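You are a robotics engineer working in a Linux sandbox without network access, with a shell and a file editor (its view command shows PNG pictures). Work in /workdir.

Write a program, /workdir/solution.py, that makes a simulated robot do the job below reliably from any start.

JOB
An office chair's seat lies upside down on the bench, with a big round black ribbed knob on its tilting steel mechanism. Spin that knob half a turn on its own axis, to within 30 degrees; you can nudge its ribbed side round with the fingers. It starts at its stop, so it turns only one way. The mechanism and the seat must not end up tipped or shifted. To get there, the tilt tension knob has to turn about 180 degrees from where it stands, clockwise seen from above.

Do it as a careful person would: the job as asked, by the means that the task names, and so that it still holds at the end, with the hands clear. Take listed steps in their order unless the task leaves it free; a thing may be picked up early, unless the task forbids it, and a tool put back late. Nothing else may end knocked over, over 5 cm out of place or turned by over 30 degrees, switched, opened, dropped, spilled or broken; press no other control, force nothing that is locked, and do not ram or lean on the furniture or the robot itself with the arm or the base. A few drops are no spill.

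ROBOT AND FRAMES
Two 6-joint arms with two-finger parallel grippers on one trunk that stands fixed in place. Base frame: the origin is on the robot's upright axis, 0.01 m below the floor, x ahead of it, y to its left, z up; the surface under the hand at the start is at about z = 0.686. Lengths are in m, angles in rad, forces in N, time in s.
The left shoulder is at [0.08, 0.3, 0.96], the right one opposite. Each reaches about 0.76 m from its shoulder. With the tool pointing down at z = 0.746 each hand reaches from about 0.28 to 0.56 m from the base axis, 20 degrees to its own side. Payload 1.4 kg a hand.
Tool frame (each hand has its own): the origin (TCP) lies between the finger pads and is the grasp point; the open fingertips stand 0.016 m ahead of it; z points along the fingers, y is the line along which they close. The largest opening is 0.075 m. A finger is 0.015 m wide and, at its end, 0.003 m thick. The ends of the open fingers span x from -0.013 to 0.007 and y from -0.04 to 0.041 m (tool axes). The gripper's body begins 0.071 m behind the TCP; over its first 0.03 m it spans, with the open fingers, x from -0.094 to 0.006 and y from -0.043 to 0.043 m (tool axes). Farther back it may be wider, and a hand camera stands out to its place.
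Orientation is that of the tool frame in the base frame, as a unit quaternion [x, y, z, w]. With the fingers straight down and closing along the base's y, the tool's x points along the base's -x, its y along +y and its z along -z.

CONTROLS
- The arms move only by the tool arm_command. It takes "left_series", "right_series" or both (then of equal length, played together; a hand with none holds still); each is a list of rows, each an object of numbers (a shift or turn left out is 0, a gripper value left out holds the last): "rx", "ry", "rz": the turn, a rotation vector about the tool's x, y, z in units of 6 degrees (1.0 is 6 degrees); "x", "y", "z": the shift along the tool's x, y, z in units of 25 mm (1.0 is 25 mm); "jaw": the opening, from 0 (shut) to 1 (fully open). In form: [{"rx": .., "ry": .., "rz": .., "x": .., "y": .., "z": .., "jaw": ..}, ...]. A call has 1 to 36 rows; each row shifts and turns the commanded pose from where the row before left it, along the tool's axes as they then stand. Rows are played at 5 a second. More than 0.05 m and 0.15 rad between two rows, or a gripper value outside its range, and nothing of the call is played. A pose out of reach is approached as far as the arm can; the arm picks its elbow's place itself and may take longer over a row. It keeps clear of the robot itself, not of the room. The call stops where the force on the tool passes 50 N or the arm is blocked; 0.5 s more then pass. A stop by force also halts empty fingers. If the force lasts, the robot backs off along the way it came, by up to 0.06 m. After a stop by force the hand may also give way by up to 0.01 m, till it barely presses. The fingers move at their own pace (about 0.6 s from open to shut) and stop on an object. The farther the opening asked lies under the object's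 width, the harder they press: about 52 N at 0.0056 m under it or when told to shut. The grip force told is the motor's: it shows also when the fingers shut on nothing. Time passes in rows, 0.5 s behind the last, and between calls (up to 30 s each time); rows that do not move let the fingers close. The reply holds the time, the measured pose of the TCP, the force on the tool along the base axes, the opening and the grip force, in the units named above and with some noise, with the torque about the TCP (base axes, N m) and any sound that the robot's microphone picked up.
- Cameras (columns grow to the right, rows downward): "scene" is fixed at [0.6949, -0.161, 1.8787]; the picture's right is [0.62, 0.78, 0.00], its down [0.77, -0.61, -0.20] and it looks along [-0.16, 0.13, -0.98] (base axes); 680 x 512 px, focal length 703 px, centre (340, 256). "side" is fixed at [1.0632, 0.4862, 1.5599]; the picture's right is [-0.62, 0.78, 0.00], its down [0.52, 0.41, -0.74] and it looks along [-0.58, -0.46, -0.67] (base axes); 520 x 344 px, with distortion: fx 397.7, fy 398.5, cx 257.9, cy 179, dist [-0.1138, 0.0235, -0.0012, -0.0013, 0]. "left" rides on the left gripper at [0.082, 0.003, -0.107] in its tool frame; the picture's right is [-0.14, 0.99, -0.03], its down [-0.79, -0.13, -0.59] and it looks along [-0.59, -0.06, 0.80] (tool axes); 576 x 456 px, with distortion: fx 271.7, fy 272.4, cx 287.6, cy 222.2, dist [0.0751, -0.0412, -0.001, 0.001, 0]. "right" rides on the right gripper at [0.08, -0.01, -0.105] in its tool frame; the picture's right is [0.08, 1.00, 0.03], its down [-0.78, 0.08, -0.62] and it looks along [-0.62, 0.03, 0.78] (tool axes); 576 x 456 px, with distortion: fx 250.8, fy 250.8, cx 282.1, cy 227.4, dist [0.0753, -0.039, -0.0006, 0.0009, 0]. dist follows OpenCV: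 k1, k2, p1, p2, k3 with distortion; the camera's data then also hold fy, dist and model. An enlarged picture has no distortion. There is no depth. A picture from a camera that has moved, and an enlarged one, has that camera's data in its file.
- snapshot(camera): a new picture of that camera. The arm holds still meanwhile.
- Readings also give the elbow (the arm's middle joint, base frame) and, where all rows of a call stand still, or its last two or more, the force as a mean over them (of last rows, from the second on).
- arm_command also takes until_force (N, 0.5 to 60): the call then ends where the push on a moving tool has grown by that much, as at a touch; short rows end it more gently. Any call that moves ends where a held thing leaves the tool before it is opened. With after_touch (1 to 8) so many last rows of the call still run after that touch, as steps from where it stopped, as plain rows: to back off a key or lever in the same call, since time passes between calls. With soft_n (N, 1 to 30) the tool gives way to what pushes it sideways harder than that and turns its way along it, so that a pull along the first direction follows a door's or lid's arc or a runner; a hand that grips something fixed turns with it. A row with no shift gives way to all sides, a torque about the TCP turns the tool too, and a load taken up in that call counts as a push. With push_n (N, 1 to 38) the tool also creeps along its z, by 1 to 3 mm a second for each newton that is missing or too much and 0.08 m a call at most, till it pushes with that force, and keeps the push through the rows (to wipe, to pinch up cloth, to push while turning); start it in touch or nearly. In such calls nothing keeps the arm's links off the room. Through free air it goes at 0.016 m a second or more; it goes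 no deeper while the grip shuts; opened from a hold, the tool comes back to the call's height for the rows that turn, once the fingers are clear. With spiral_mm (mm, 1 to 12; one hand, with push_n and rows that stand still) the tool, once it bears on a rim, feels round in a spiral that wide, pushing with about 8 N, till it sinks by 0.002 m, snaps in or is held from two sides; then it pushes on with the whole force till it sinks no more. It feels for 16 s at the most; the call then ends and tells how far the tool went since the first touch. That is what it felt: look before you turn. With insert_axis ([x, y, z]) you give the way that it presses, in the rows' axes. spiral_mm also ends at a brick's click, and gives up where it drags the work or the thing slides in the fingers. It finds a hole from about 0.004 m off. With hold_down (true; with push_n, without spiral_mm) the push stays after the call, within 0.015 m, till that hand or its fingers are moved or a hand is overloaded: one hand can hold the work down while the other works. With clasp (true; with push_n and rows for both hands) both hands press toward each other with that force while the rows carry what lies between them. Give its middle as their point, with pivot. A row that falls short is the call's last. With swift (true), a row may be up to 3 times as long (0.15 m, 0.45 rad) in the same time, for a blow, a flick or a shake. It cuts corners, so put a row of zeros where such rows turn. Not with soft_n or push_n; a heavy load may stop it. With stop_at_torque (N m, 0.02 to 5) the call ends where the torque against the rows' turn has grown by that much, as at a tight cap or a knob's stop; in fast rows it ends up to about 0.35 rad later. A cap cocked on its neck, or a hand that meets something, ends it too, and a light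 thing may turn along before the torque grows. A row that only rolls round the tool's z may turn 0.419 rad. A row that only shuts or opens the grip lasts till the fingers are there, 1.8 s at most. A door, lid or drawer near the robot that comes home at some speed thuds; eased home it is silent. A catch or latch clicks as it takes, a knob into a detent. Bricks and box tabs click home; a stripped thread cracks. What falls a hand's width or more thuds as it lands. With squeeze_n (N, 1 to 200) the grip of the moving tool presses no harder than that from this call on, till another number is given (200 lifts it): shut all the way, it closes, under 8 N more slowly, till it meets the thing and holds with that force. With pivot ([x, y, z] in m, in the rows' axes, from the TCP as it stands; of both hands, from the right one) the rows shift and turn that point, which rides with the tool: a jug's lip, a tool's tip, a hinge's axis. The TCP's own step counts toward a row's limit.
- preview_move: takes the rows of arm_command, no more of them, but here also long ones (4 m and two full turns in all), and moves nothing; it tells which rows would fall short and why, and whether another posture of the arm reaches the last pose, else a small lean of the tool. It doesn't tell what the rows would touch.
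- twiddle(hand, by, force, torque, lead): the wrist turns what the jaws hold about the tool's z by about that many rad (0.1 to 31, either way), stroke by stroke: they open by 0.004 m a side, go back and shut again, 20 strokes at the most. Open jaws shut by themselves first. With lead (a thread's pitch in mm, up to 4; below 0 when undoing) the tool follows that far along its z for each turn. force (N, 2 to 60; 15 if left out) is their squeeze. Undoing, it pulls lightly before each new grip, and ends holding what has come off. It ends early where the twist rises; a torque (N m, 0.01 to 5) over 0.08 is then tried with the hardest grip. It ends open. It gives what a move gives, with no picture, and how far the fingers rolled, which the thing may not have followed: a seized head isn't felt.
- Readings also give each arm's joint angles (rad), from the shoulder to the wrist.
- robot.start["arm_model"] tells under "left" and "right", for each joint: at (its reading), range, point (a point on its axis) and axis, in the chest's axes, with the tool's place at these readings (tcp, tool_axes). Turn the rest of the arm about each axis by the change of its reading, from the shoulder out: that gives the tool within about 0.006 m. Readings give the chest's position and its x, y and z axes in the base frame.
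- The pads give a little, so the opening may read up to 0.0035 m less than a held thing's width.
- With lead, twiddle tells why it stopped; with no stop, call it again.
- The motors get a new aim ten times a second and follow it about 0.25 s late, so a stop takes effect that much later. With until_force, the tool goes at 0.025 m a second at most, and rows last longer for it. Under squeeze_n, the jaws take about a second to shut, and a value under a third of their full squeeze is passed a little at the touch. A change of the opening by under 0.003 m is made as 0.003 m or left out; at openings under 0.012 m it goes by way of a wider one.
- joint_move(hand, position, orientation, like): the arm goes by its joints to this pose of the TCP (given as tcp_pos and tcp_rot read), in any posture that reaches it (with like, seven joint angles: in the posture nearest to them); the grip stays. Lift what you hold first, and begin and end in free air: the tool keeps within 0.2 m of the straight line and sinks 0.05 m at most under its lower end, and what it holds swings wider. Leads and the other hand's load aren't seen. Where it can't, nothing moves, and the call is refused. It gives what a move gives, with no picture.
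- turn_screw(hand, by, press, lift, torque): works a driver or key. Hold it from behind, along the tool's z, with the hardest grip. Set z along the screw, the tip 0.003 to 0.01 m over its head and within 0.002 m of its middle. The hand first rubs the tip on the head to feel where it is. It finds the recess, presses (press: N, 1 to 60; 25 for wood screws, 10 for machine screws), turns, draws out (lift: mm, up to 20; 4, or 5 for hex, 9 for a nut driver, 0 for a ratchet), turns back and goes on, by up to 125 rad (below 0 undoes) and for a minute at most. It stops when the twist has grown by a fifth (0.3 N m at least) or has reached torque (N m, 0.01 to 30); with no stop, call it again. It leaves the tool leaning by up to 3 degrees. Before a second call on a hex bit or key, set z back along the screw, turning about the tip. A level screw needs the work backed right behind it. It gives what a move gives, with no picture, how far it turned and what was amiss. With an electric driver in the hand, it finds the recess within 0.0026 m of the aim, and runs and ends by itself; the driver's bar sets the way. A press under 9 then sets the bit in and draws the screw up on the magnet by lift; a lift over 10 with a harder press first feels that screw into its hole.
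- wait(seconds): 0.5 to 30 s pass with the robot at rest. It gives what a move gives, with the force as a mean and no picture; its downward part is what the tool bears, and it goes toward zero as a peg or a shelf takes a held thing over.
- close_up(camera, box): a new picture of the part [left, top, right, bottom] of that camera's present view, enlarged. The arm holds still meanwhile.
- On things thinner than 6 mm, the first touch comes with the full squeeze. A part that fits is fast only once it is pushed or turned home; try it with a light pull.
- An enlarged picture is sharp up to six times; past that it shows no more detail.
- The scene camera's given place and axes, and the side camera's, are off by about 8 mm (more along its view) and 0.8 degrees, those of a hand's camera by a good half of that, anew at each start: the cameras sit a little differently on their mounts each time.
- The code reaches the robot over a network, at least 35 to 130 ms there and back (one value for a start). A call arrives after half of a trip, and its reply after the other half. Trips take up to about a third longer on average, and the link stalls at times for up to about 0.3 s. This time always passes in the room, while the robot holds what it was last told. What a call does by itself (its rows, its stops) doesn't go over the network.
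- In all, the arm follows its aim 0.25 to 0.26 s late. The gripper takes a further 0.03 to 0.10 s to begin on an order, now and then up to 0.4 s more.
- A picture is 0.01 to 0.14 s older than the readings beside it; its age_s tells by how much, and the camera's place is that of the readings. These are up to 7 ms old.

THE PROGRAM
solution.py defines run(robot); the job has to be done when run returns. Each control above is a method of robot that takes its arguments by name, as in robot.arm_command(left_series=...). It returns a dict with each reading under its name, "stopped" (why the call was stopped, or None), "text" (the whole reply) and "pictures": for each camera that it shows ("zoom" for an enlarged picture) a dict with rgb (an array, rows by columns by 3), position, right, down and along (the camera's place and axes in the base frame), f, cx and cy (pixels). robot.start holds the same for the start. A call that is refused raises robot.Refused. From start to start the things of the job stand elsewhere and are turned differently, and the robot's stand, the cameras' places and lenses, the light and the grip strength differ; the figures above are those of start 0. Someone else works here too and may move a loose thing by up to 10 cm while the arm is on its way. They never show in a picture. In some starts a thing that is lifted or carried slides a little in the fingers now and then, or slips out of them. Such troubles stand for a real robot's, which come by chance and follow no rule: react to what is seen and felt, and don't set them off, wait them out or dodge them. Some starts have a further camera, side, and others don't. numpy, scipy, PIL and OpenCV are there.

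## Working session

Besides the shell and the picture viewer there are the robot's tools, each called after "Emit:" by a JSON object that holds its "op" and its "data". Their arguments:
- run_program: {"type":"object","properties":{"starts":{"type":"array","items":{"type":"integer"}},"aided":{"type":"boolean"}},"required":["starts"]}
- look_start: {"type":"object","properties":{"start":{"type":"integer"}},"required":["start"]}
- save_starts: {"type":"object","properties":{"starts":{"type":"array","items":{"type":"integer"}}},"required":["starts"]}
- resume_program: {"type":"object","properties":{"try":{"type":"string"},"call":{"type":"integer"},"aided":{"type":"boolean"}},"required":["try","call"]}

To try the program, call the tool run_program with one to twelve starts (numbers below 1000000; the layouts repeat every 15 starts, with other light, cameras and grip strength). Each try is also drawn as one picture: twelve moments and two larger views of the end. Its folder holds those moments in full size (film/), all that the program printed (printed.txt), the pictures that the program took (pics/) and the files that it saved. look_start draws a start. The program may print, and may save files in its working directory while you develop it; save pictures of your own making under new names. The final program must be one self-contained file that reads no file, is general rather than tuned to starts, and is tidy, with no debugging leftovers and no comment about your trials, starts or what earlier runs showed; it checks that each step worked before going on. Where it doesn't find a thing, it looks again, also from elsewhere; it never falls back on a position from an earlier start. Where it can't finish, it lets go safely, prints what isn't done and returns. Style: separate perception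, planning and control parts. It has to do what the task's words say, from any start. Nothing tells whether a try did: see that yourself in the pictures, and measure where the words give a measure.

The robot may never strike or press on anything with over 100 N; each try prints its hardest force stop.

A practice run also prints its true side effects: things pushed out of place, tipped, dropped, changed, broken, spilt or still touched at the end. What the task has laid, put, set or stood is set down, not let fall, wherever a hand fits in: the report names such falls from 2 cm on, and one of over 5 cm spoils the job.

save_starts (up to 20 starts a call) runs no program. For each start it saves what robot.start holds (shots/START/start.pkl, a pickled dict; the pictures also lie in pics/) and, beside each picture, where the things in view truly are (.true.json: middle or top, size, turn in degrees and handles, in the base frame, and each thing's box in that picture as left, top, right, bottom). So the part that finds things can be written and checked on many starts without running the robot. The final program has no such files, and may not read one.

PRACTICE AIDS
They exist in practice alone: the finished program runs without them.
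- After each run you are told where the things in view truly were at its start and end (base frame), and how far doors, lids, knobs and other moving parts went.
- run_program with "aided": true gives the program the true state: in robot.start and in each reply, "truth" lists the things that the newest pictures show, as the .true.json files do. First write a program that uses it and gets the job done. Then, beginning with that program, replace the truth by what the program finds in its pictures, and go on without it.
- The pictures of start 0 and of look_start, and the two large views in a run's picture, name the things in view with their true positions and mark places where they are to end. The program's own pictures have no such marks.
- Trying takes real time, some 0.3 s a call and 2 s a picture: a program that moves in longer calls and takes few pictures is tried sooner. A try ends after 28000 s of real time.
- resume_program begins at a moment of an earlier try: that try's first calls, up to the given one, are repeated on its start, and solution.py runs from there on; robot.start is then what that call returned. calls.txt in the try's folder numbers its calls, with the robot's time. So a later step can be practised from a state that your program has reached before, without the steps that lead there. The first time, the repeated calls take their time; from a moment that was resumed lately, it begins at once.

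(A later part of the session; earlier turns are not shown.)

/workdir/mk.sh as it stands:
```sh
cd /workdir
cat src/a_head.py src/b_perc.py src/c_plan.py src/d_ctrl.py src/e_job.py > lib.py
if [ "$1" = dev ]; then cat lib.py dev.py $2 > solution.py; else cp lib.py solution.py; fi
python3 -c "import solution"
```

Emit:
{"op": "run_program", "data": {"starts": [316], "aided": true}}

```text
start 316: the program ran to its end; ended at 180 s after 88 calls; force stops 0; side effects: none; picture: runs/020_start316/film.png
truly, at the start (base frame, m): tilt tension knob middle [0.614, -0.026, 0.794], turned to 0.0 degrees (shut 0.0, open 720.0); chair seat middle [0.567, 0.001, 0.686], turned 60.0 degrees; gas lift outer tube middle [0.542, 0.015, 1.011], slid to -0.0 (shut 0.0, open 0.093); gas lift middle [0.542, 0.015, 0.841], turned 44.0 degrees; machine screw middle [0.543, -0.077, 0.72], turned -130.0 degrees; tilt housing middle [0.578, -0.006, 0.744], turned to -0.0 degrees (shut 0.0, open 10.0); chair tilt mechanism middle [0.562, 0.003, 0.734], turned 60.0 degrees
truly, at the end (base frame, m): tilt tension knob middle [0.617, -0.026, 0.793], turned to 178.6 degrees (shut 0.0, open 720.0); chair seat middle [0.567, 0.002, 0.686], turned 60.0 degrees; gas lift outer tube middle [0.546, 0.016, 1.011], slid to -0.0 (shut 0.0, open 0.093); gas lift middle [0.546, 0.016, 0.841], turned 44.0 degrees; tilt housing middle [0.581, -0.005, 0.744], turned to -0.0 degrees (shut 0.0, open 10.0); chair tilt mechanism middle [0.565, 0.005, 0.734], turned 60.0 degrees; machine screw middle [0.544, -0.076, 0.72], turned -130.0 degrees
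truly, parts that move: tilt tension knob turns from 0 (shut) to 720 (open) degrees: 0 at the start, 0 to 178.6 on the way, 178.6 at the end; gas lift outer tube slides from 0 (shut) to 93 (open) mm: -0 at the start, -0 to -0 on the way, -0 at the end; tilt housing turns from 0 (shut) to 10 (open) degrees: -0 at the start, -0 to -0 on the way, -0 at the end; seat height lever turns from 0 (shut) to 9 (open) degrees: -0 at the start, -0 to -0 on the way, -0 at the end
The knob is turned by 178 degrees clockwise. The mechanism stayed in place.
```

```bash
cd /workdir && sh mk.sh && cut -c1-210 runs/020_start316/log.txt
```

```text
    above 0.48 [614.2 -53.1 866.5] yaw 150.1 s 0.905 [-0.0  0.0] 
    grip left room -10.2 az 112.9 pitch 32
    grip left room -11.2 az 120.1 pitch 24
    grip left room -14.4 az 129.8 pitch 20
    grip right room 17.2 az 262.0 pitch 24
    grip right room 11.2 az 269.8 pitch 24
    grip right room 2.4 az 262.7 pitch 24
t12 rows 1 jaw lag [-0.1  0.0  0.0] [ 0.0  0.0  0.0] F [ 0.4  0.0  0.2] Tz -0.02 open 75.0 0.0   KNOB 0.0 d[ 0.0  0.0  0.0] LIFT d[ 0.0  0.0  0.0]
t18 rows 25     lag [ 2.9  1.7 -3.1] [ 0.3 -0.3  0.4] F [-3.4  0.6 -0.3] Tz -0.06 open 75.0 0.1   KNOB 0.0 d[ 0.0  0.0  0.0] LIFT d[ 0.0  0.0  0.0]
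    above 0.49 [618.6 -57.5 889.5] yaw 150.0 s 0.883 [-0.0  0.0] 
    camoff 0.55 [-3.8  3.0 -6.9]
    lookout 0.46 [616.9 -51.0 819.7] yaw 151.5 s 0.906 [-0.9 -6.1] 
    grip right room 10.1 az 269.1 pitch 24
t30 rows 7     lag [ 0.2  0.5 -5.0] [ 0.4  0.4  0.1] F [-12.9   2.1   0.5] Tz -0.08 open 75.0 0.0   KNOB 0.0 d[ 0.0  0.0  0.0] LIFT d[ 0.0  0.0  0.0]
    close 0.50 [622.3 -41.5 803.1] yaw 148.6 s 0.948 [-1.6 -7.0] TCP back/side/up [112.1  -6.8  46.8]
    grip right room 14.0 az 269.7 pitch 24
t33 rows 9     lag [ 0.3  1.9 -5.0] [-0.3  0.3 -0.0] F [ 0.2 -0.6  0.6] Tz 0.04 open 75.0 0.0   KNOB 0.0 d[ 0.0  0.0  0.0] LIFT d[ 0.0  0.0  0.0]
    close 0.63 [616.6 -33.3 802.0] yaw 149.7 s 0.948 [-0.8 -6.9] TCP back/side/up [68.7 -4.3 -0.2]
t35 rows 5     lag [-3.2  1.4 -9.7] [-0.0  1.0  0.1] F [-12.2  -0.6   1.6] Tz 0.01 open 75.0 0.1   KNOB 0.0 d[ 0.0  0.0  0.0] LIFT d[ 0.0  0.0  0.0]
    close 0.61 [621.2 -32.4 803.9] yaw 150.0 s 0.948 [-1.4 -7.2] TCP back/side/up [ 32.5   0.3   3.5]
t37 rows 4     lag [-2.0  1.8 -6.3] [-0.3  0.9 -0.1] F [-9.6 -2.4  0.9] Tz 0.06 open 75.0 0.1   KNOB 0.0 d[ 0.0  0.0  0.0] LIFT d[ 0.0  0.0  0.0]
    close 0.60 [623.4 -31.0 805.2] yaw 150.0 s 0.948 [-0.6 -6.6] TCP back/side/up [ 4.2 -0.7 -0.2]
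    ribs 1.9 clarity 0.64 (before: 0.0)
t39 rows 1 jaw lag [ 0.0  1.8 -4.2] [-0.1 -0.6  0.1] F [-8.7 -1.8  2.2] Tz -0.38 open 55.8 19.5   KNOB -0.0 d[ 0.0  0.0  0.0] LIFT d[ 1.0  0.0  0.0]
t42 rows 12     lag [11.5 -3.0  7.3] [-0.3 -1.6 -3.9] F [ 0.7 -1.5 -0.2] Tz -0.07 open 55.8 19.2   KNOB 14.2 d[ 1.0  0.0  0.0] LIFT d[ 2.0  0.0  0.0]
t44 rows 1 jaw lag [ 4.3  0.5  8.1] [ 0.5 -1.6 -0.7] F [ 3.2  0.7 -0.8] Tz 0.11 open 75.0 0.0   KNOB 14.3 d[ 1.0  0.0  0.0] LIFT d[ 2.0  0.0  0.0]
t47 rows 13     lag [-2.4  2.0 -4.4] [ 0.7  0.2  0.7] F [-8.3 -0.1  0.6] Tz -0.02 open 75.0 0.0   KNOB 14.3 d[ 1.0  0.0  0.0] LIFT d[ 2.0  0.0  0.0]
    close 0.54 [626.1 -32.5 805.2] yaw 150.0 s 0.951 [ 0.0 -7.1] TCP back/side/up [ 5.6  0.7 -0.5]
    ribs -13.2 clarity 0.61 (before: 0.0)
t49 rows 1 jaw lag [-2.8 -0.8 -5.4] [ 0.1  0.7 -0.0] F [-9.5 -1.4  1.4] Tz 0.0 open 56.7 20.5   KNOB 14.2 d[ 1.0  0.0  0.0] LIFT d[ 1.0  0.0  0.0]
t52 rows 12     lag [14.6 -3.6  7.1] [-0.5 -1.7 -4.5] F [ 2.7 -4.0  1.5] Tz 0.13 open 56.7 20.2   KNOB 28.3 d[ 1.0  0.0  0.0] LIFT d[ 2.0  0.0  0.0]
t53 rows 1 jaw lag [ 8.2 -0.8  7.4] [-0.1 -2.0 -1.6] F [ 0.8 -1.5  0.3] Tz 0.12 open 75.0 1.7   KNOB 28.3 d[ 1.0  0.0  0.0] LIFT d[ 2.0  0.0  0.0]
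t56 rows 13     lag [-0.9 -2.2 -4.8] [-0.1  0.2  0.2] F [-8.3 -1.5  1.9] Tz 0.0 open 74.7 0.1   KNOB 28.3 d[ 1.0  0.0  0.0] LIFT d[ 2.0  0.0  0.0]
    close 0.60 [628.2 -31.8 806.0] yaw 150.2 s 0.957 [-0.2 -6.9] TCP back/side/up [ 3.6  1.9 -0.9]
    ribs 3.7 clarity 0.64 (before: 15.1)
t58 rows 1 jaw lag [-2.8 -2.2 -4.7] [ 0.2  0.9 -0.2] F [-7.5 -0.7 -0.2] Tz -0.06 open 56.4 20.1   KNOB 28.1 d[ 1.0  0.0  0.0] LIFT d[ 2.0  0.0  0.0]
t62 rows 13     lag [15.6 -5.8  8.3] [-0.4 -1.5 -4.9] F [ 4.8 -1.4 -0.2] Tz 0.25 open 56.4 20.3   KNOB 42.0 d[ 1.0  0.0  0.0] LIFT d[ 2.0  0.0  0.0]
t63 rows 1 jaw lag [ 7.8 -3.0  7.7] [-0.3 -1.9 -1.5] F [ 3.3  0.5 -1.1] Tz 0.12 open 75.0 0.0   KNOB 42.0 d[ 1.0  0.0  0.0] LIFT d[ 2.0  0.0  0.0]
t66 rows 13     lag [-1.4 -1.3 -3.5] [-0.1  0.5 -0.3] F [-13.0  -1.7   2.1] Tz -0.08 open 75.0 0.1   KNOB 42.0 d[ 1.0  0.0  0.0] LIFT d[ 2.0  0.0  0.0]
    close 0.55 [630.8 -34.3 805.6] yaw 146.9 s 0.960 [-2.8 -6.3] TCP back/side/up [ 1.3  2.1 -1.1]
    ribs -8.3 clarity 0.69 (before: 28.1)
t68 rows 1 jaw lag [-2.0 -0.8  3.8] [ 0.7  0.8  0.3] F [-5.5  0.3 -0.3] Tz 0.01 open 56.4 20.0   KNOB 42.0 d[ 1.0  0.0  0.0] LIFT d[ 1.0  0.0  0.0]
t71 rows 13     lag [16.6 -6.0 16.7] [ 0.8 -1.8 -4.0] F [ 2.0 -0.4 -0.3] Tz 0.16 open 56.4 20.1   KNOB 56.8 d[ 2.0  0.0  0.0] LIFT d[ 2.0  0.0  0.0]
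t72 rows 1 jaw lag [ 8.9 -4.8 14.0] [ 0.5 -2.0 -1.0] F [ 4.5  1.6 -2.1] Tz 0.08 open 75.0 0.0   KNOB 56.9 d[ 2.0  0.0  0.0] LIFT d[ 2.0  0.0  0.0]
t76 rows 13     lag [-1.2 -1.3 -3.9] [ 0.3  0.4  0.1] F [-10.5  -1.9   1.9] Tz -0.09 open 75.0 0.1   KNOB 56.8 d[ 2.0  0.0  0.0] LIFT d[ 2.0  0.0  0.0]
    close 0.57 [632.0 -32.8 806.2] yaw 150.0 s 0.962 [-1.3 -7.1] TCP back/side/up [ 5.2  0.9 -1.9]
    ribs 4.7 clarity 0.53 (before: 40.2)
t78 rows 1 jaw lag [-0.8 -0.3  8.2] [ 1.0  0.4  0.5] F [ 1.3  1.1 -0.7] Tz 0.04 open 56.7 19.6   KNOB 56.9 d[ 1.0  0.0  0.0] LIFT d[ 2.0  0.0  0.0]
t81 rows 13     lag [19.2 -4.2 21.5] [ 0.9 -2.1 -4.1] F [ 6.2 -1.0 -2.6] Tz 0.25 open 56.7 19.4   KNOB 71.0 d[ 2.0  0.0  0.0] LIFT d[ 3.0  0.0  0.0]
t82 rows 1 jaw lag [10.9 -2.5 17.8] [ 0.3 -2.4 -1.3] F [-0.8  0.3 -2.3] Tz 0.12 open 74.7 0.2   KNOB 71.0 d[ 2.0  0.0  0.0] LIFT d[ 3.0  0.0  0.0]
t85 rows 13     lag [-0.9 -2.7 -3.5] [ 0.3  0.4  0.3] F [-8.1 -1.8  1.7] Tz -0.08 open 74.7 0.1   KNOB 71.0 d[ 2.0  0.0  0.0] LIFT d[ 3.0  0.0  0.0]
    close 0.53 [632.7 -32.8 807.0] yaw 149.8 s 0.965 [ 0.2 -6.8] TCP back/side/up [ 2.5  0.9 -2.4]
    ribs -10.3 clarity 0.66 (before: 57.2)
t88 rows 1 jaw lag [-2.0 -1.5 -2.4] [ 0.4  0.9 -0.0] F [-4.3 -1.7  0.4] Tz -0.06 open 56.1 19.9   KNOB 71.0 d[ 2.0  0.0  0.0] LIFT d[ 2.0  0.0  0.0]
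t91 rows 13     lag [18.0 -5.3 12.5] [ 0.3 -1.9 -4.2] F [ 2.1 -1.4  0.1] Tz 0.06 open 55.8 19.2   KNOB 85.4 d[ 2.0  0.0  0.0] LIFT d[ 3.0  0.0  0.0]
t92 rows 1 jaw lag [10.4 -4.0 10.8] [ 0.2 -1.9 -1.5] F [ 1.0 -0.4 -0.8] Tz 0.11 open 75.0 0.3   KNOB 85.5 d[ 2.0  0.0  0.0] LIFT d[ 3.0  0.0  0.0]
t95 rows 13     lag [-1.5 -2.1 -4.8] [ 0.0  0.8 -0.0] F [ 7.0  2.2 -2.4] Tz -0.1 open 75.0 0.0   KNOB 85.5 d[ 2.0  0.0  0.0] LIFT d[ 3.0  0.0  0.0]
    close 0.59 [633.8 -32.9 807.5] yaw 149.2 s 0.964 [-1.9 -7.3] TCP back/side/up [ 2.9  0.6 -0.9]
    ribs 5.3 clarity 0.66 (before: 72.2)
t97 rows 1 jaw lag [-2.3 -2.3  1.1] [ 0.1  0.7 -0.2] F [-3.3  0.0 -0.5] Tz 0.05 open 57.0 20.5   KNOB 85.4 d[ 2.0  0.0  0.0] LIFT d[ 3.0  0.0  0.0]
t100 rows 13     lag [18.6 -6.0 14.7] [ 0.5 -2.0 -4.5] F [ 4.5 -3.1 -0.5] Tz 0.21 open 56.7 20.7   KNOB 99.5 d[ 2.0  0.0  0.0] LIFT d[ 3.0  0.0  0.0]
t102 rows 1 jaw lag [11.1 -4.6 12.7] [ 0.2 -2.7 -1.5] F [ 4.9  0.8 -1.5] Tz 0.1 open 75.0 1.0   KNOB 99.5 d[ 2.0  0.0  0.0] LIFT d[ 3.0  0.0  0.0]
t105 rows 13     lag [ 0.5 -2.1 -4.0] [ 0.0  0.5 -0.1] F [-6.0 -1.3  2.7] Tz -0.08 open 74.7 0.1   KNOB 99.5 d[ 2.0  0.0  0.0] LIFT d[ 3.0  0.0  0.0]
    close 0.56 [634.4 -33.2 807.1] yaw 149.7 s 0.968 [-0.9 -6.8] TCP back/side/up [ 2.8  2.2 -0.6]
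    ribs -8.5 clarity 0.56 (before: 86.5)
t107 rows 1 jaw lag [-2.5 -3.5 -5.0] [ 0.3  0.9 -0.1] F [-4.2 -1.0  3.0] Tz 0.19 open 55.8 19.4   KNOB 99.5 d[ 2.0  0.0  0.0] LIFT d[ 3.0  0.0  0.0]
t110 rows 13     lag [19.8 -7.8  8.4] [-0.6 -2.0 -5.7] F [ 1.4 -2.7  0.2] Tz 0.08 open 55.5 19.2   KNOB 112.1 d[ 2.0  0.0  0.0] LIFT d[ 3.0  0.0  0.0]
t111 rows 1 jaw lag [12.3 -4.6  8.7] [-0.4 -3.0 -2.1] F [ 1.0 -0.1  0.8] Tz 0.13 open 74.7 0.8   KNOB 112.1 d[ 2.0  0.0  0.0] LIFT d[ 3.0  0.0  0.0]
t114 rows 13     lag [-1.6 -1.9 -4.0] [ 0.2  0.3  0.5] F [-1.4  0.1  0.3] Tz -0.08 open 74.7 0.0   KNOB 112.1 d[ 2.0  0.0  0.0] LIFT d[ 3.0  0.0  0.0]
    close 0.57 [635.8 -33.4 807.0] yaw 149.3 s 0.965 [-1.9 -6.8] TCP back/side/up [ 1.0 -0.7  4.0]
    ribs 8.3 clarity 0.66 (before: 100.4)
t116 rows 1 jaw lag [ 0.4 -1.2 -2.3] [-0.2  0.0 -0.1] F [ 1.3 -0.7  1.5] Tz -0.09 open 57.0 19.4   KNOB 112.1 d[ 2.0  0.0  0.0] LIFT d[ 3.0  0.0  0.0]
t120 rows 12     lag [21.0 -8.6  4.0] [-1.9 -1.6 -6.2] F [ 0.0 -4.1  3.5] Tz 0.13 open 57.0 19.6   KNOB 124.1 d[ 2.0  0.0  0.0] LIFT d[ 3.0  0.0  0.0]
t120 rows 1 jaw lag [13.5 -5.3  5.4] [-1.2 -2.6 -2.3] F [-0.4 -1.8  1.0] Tz 0.13 open 75.0 0.8   KNOB 124.2 d[ 2.0  0.0  0.0] LIFT d[ 3.0  0.0  0.0]
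t124 rows 13     lag [ 1.0  0.9 -0.2] [ 0.4  0.2  0.3] F [-5.1 -2.1  3.1] Tz -0.01 open 75.0 0.2   KNOB 124.2 d[ 2.0  0.0  0.0] LIFT d[ 3.0  0.0  0.0]
    close 0.56 [635.3 -31.4 806.7] yaw 149.7 s 0.969 [-1.8 -7.1] TCP back/side/up [ 6.0  0.0  0.5]
    ribs -3.4 clarity 0.64 (before: 113.5)
t126 rows 1 jaw lag [ 0.5 -0.2  2.5] [-0.3  0.1 -0.1] F [ 3.7  0.2  0.1] Tz 0.0 open 55.8 21.0   KNOB 124.2 d[ 2.0  0.0  0.0] LIFT d[ 3.0  0.0  0.0]
t129 rows 12     lag [21.5 -5.6 11.7] [-1.0 -2.4 -6.5] F [-2.1 -5.3  2.4] Tz 0.15 open 55.8 21.4   KNOB 136.0 d[ 3.0  0.0  0.0] LIFT d[ 3.0  1.0  0.0]
t130 rows 1 jaw lag [14.0 -3.4 12.5] [-0.6 -3.4 -2.3] F [-0.3 -2.1  0.8] Tz 0.19 open 75.0 0.6   KNOB 136.2 d[ 3.0  0.0  0.0] LIFT d[ 4.0  1.0  0.0]
t133 rows 13     lag [ 1.1 -1.1  1.2] [-0.3  0.1  0.0] F [-4.5 -1.9  2.8] Tz -0.11 open 75.0 0.0   KNOB 136.2 d[ 3.0  0.0  0.0] LIFT d[ 4.0  1.0  0.0]
    close 0.52 [635.4 -33.0 807.0] yaw 149.0 s 0.965 [-1.7 -7.0] TCP back/side/up [ 0.4  1.3 -1.2]
    ribs 15.0 clarity 0.69 (before: 125.2)
t136 rows 1 jaw lag [-0.2 -1.6 -0.7] [-0.1  0.4 -0.2] F [-0.4 -0.9  0.6] Tz 0.06 open 57.0 20.4   KNOB 136.2 d[ 2.0  0.0  0.0] LIFT d[ 3.0  1.0  0.0]
t139 rows 13     lag [19.6 -8.3  8.7] [-1.5 -1.6 -5.6] F [ 0.3 -3.0  1.4] Tz 0.09 open 56.7 20.3   KNOB 149.0 d[ 3.0  0.0  0.0] LIFT d[ 4.0  1.0  0.0]
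t140 rows 1 jaw lag [12.8 -3.7 11.8] [-0.4 -3.1 -1.7] F [ 0.6  0.2  0.5] Tz 0.1 open 75.0 0.5   KNOB 149.0 d[ 3.0  0.0  0.0] LIFT d[ 4.0  1.0  0.0]
t143 rows 13     lag [ 1.7 -0.2  1.5] [-0.1 -0.2  0.2] F [-5.8 -2.8  2.6] Tz -0.05 open 74.7 0.1   KNOB 149.0 d[ 3.0  0.0  0.0] LIFT d[ 4.0  1.0  0.0]
    close 0.61 [635.2 -31.6 806.9] yaw 149.4 s 0.969 [-2.0 -6.8] TCP back/side/up [ 4.3  1.5 -1.3]
    ribs 2.6 clarity 0.56 (before: 136.9)
t145 rows 1 jaw lag [-0.3 -1.4  0.2] [ 0.1  0.4 -0.2] F [-0.8 -0.3  0.6] Tz 0.05 open 55.8 20.3   KNOB 149.1 d[ 2.0  0.0  0.0] LIFT d[ 3.0  1.0  0.0]
t148 rows 12     lag [20.5 -6.7  9.7] [-0.7 -2.3 -6.4] F [-2.5 -3.7  2.9] Tz 0.09 open 55.8 21.1   KNOB 161.1 d[ 3.0  0.0  0.0] LIFT d[ 4.0  1.0  0.0]
t149 rows 1 jaw lag [13.0 -3.8 10.1] [-0.4 -3.0 -2.3] F [-1.1 -1.5 -0.3] Tz 0.16 open 75.0 0.9   KNOB 161.3 d[ 3.0  0.0  0.0] LIFT d[ 4.0  1.0  0.0]
t153 rows 13     lag [-0.2 -0.2  1.6] [ 0.2  0.2  0.4] F [-5.0 -0.9  3.1] Tz -0.1 open 75.0 0.0   KNOB 161.4 d[ 3.0  0.0  0.0] LIFT d[ 4.0  1.0  0.0]
    close 0.55 [635.7 -32.3 806.4] yaw 149.2 s 0.965 [-2.0 -7.0] TCP back/side/up [ 2.1  0.2 -1.0]
    ribs -11.0 clarity 0.70 (before: 149.2)
t155 rows 1 jaw lag [ 0.4  0.4  9.6] [ 0.5 -0.1  0.2] F [-1.4 -0.7 -0.2] Tz 0.12 open 56.7 20.4   KNOB 161.3 d[ 2.0  0.0  0.0] LIFT d[ 4.0  1.0  0.0]
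t158 rows 12     lag [19.9 -4.9 17.7] [-0.2 -1.9 -4.9] F [ 5.3 -1.0 -0.9] Tz 0.22 open 56.7 20.2   KNOB 174.1 d[ 3.0  0.0  0.0] LIFT d[ 4.0  1.0  0.0]
t159 rows 1 jaw lag [12.6 -3.5 16.8] [-0.4 -2.6 -1.7] F [ 1.3  0.0 -2.6] Tz 0.11 open 75.0 0.6   KNOB 174.2 d[ 3.0  0.0  0.0] LIFT d[ 4.0  1.0  0.0]
t162 rows 13     lag [ 1.5 -0.8  1.8] [ 0.1 -0.2  0.3] F [-4.2 -1.6  2.1] Tz -0.05 open 74.7 0.0   KNOB 174.2 d[ 3.0  0.0  0.0] LIFT d[ 4.0  1.0  0.0]
    close 0.60 [635.0 -30.2 806.1] yaw 149.2 s 0.968 [-2.2 -6.9] TCP back/side/up [ 4.3  0.8 -1.4]
    ribs 6.7 clarity 0.64 (before: 162.9)
t164 rows 1 jaw lag [-0.1 -0.1 -0.5] [-0.1  0.4 -0.1] F [ 0.0 -0.9  0.7] Tz 0.05 open 55.8 20.5   KNOB 174.2 d[ 3.0  0.0  0.0] LIFT d[ 4.0  1.0  0.0]
t166 rows 6     lag [13.9 -2.7  8.0] [-0.3 -1.4 -3.3] F [ 9.4 -1.7 -0.3] Tz 0.21 open 55.8 20.3   KNOB 178.6 d[ 3.0  0.0  0.0] LIFT d[ 4.0  1.0  0.0]
t167 rows 1 jaw lag [ 5.9 -1.8  5.0] [-0.3 -0.9 -1.4] F [-2.9 -1.2  0.5] Tz 0.05 open 74.7 0.1   KNOB 178.6 d[ 3.0  0.0  0.0] LIFT d[ 4.0  1.0  0.0]
t169 rows 6     lag [ 0.5  0.8  0.8] [-0.0 -0.1  0.3] F [-4.9 -1.6  2.8] Tz -0.07 open 74.7 0.1   KNOB 178.6 d[ 3.0  0.0  0.0] LIFT d[ 4.0  1.0  0.0]
    close 0.58 [636.0 -31.9 806.9] yaw 149.2 s 0.964 [-2.0 -7.2] TCP back/side/up [ 2.2  1.6 -1.5]
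    ribs 1.8 clarity 0.67 (before: 175.2)
t171 rows 1 jaw lag [-0.8 -0.4 -2.2] [-0.0  0.4  0.1] F [-1.7 -0.8  1.3] Tz -0.04 open 74.7 0.1   KNOB 178.6 d[ 3.0  0.0  0.0] LIFT d[ 4.0  1.0  0.0]
t174 rows 15     lag [ 5.9 -1.6 18.5] [ 0.1 -1.9 -0.3] F [ 1.7  0.8 -2.4] Tz -0.05 open 74.7 0.1   KNOB 178.6 d[ 3.0  0.0  0.0] LIFT d[ 4.0  1.0  0.0]
    close 0.50 [630.6 -36.1 805.1] yaw 148.4 s 0.964 [-0.1 -7.4] TCP back/side/up [94.3 -6.6 28.4]
    ribs 3.5 clarity 0.75 (before: 180.0)
t180 rows 22     lag [-1.3  0.8  3.3] [-0.2  0.4 -1.3] F [ 1.6 -1.4  2.3] Tz 0.03 open 74.7 0.1   KNOB 178.6 d[ 3.0  0.0  0.0] LIFT d[ 4.0  1.0  0.0]
    above 0.49 [617.0 -52.4 865.9] yaw 149.6 s 0.905 [-0.0  0.0] 
```

```bash
cd /workdir && cmp solution.py final_v19.py && echo clean
```

```text
clean
```

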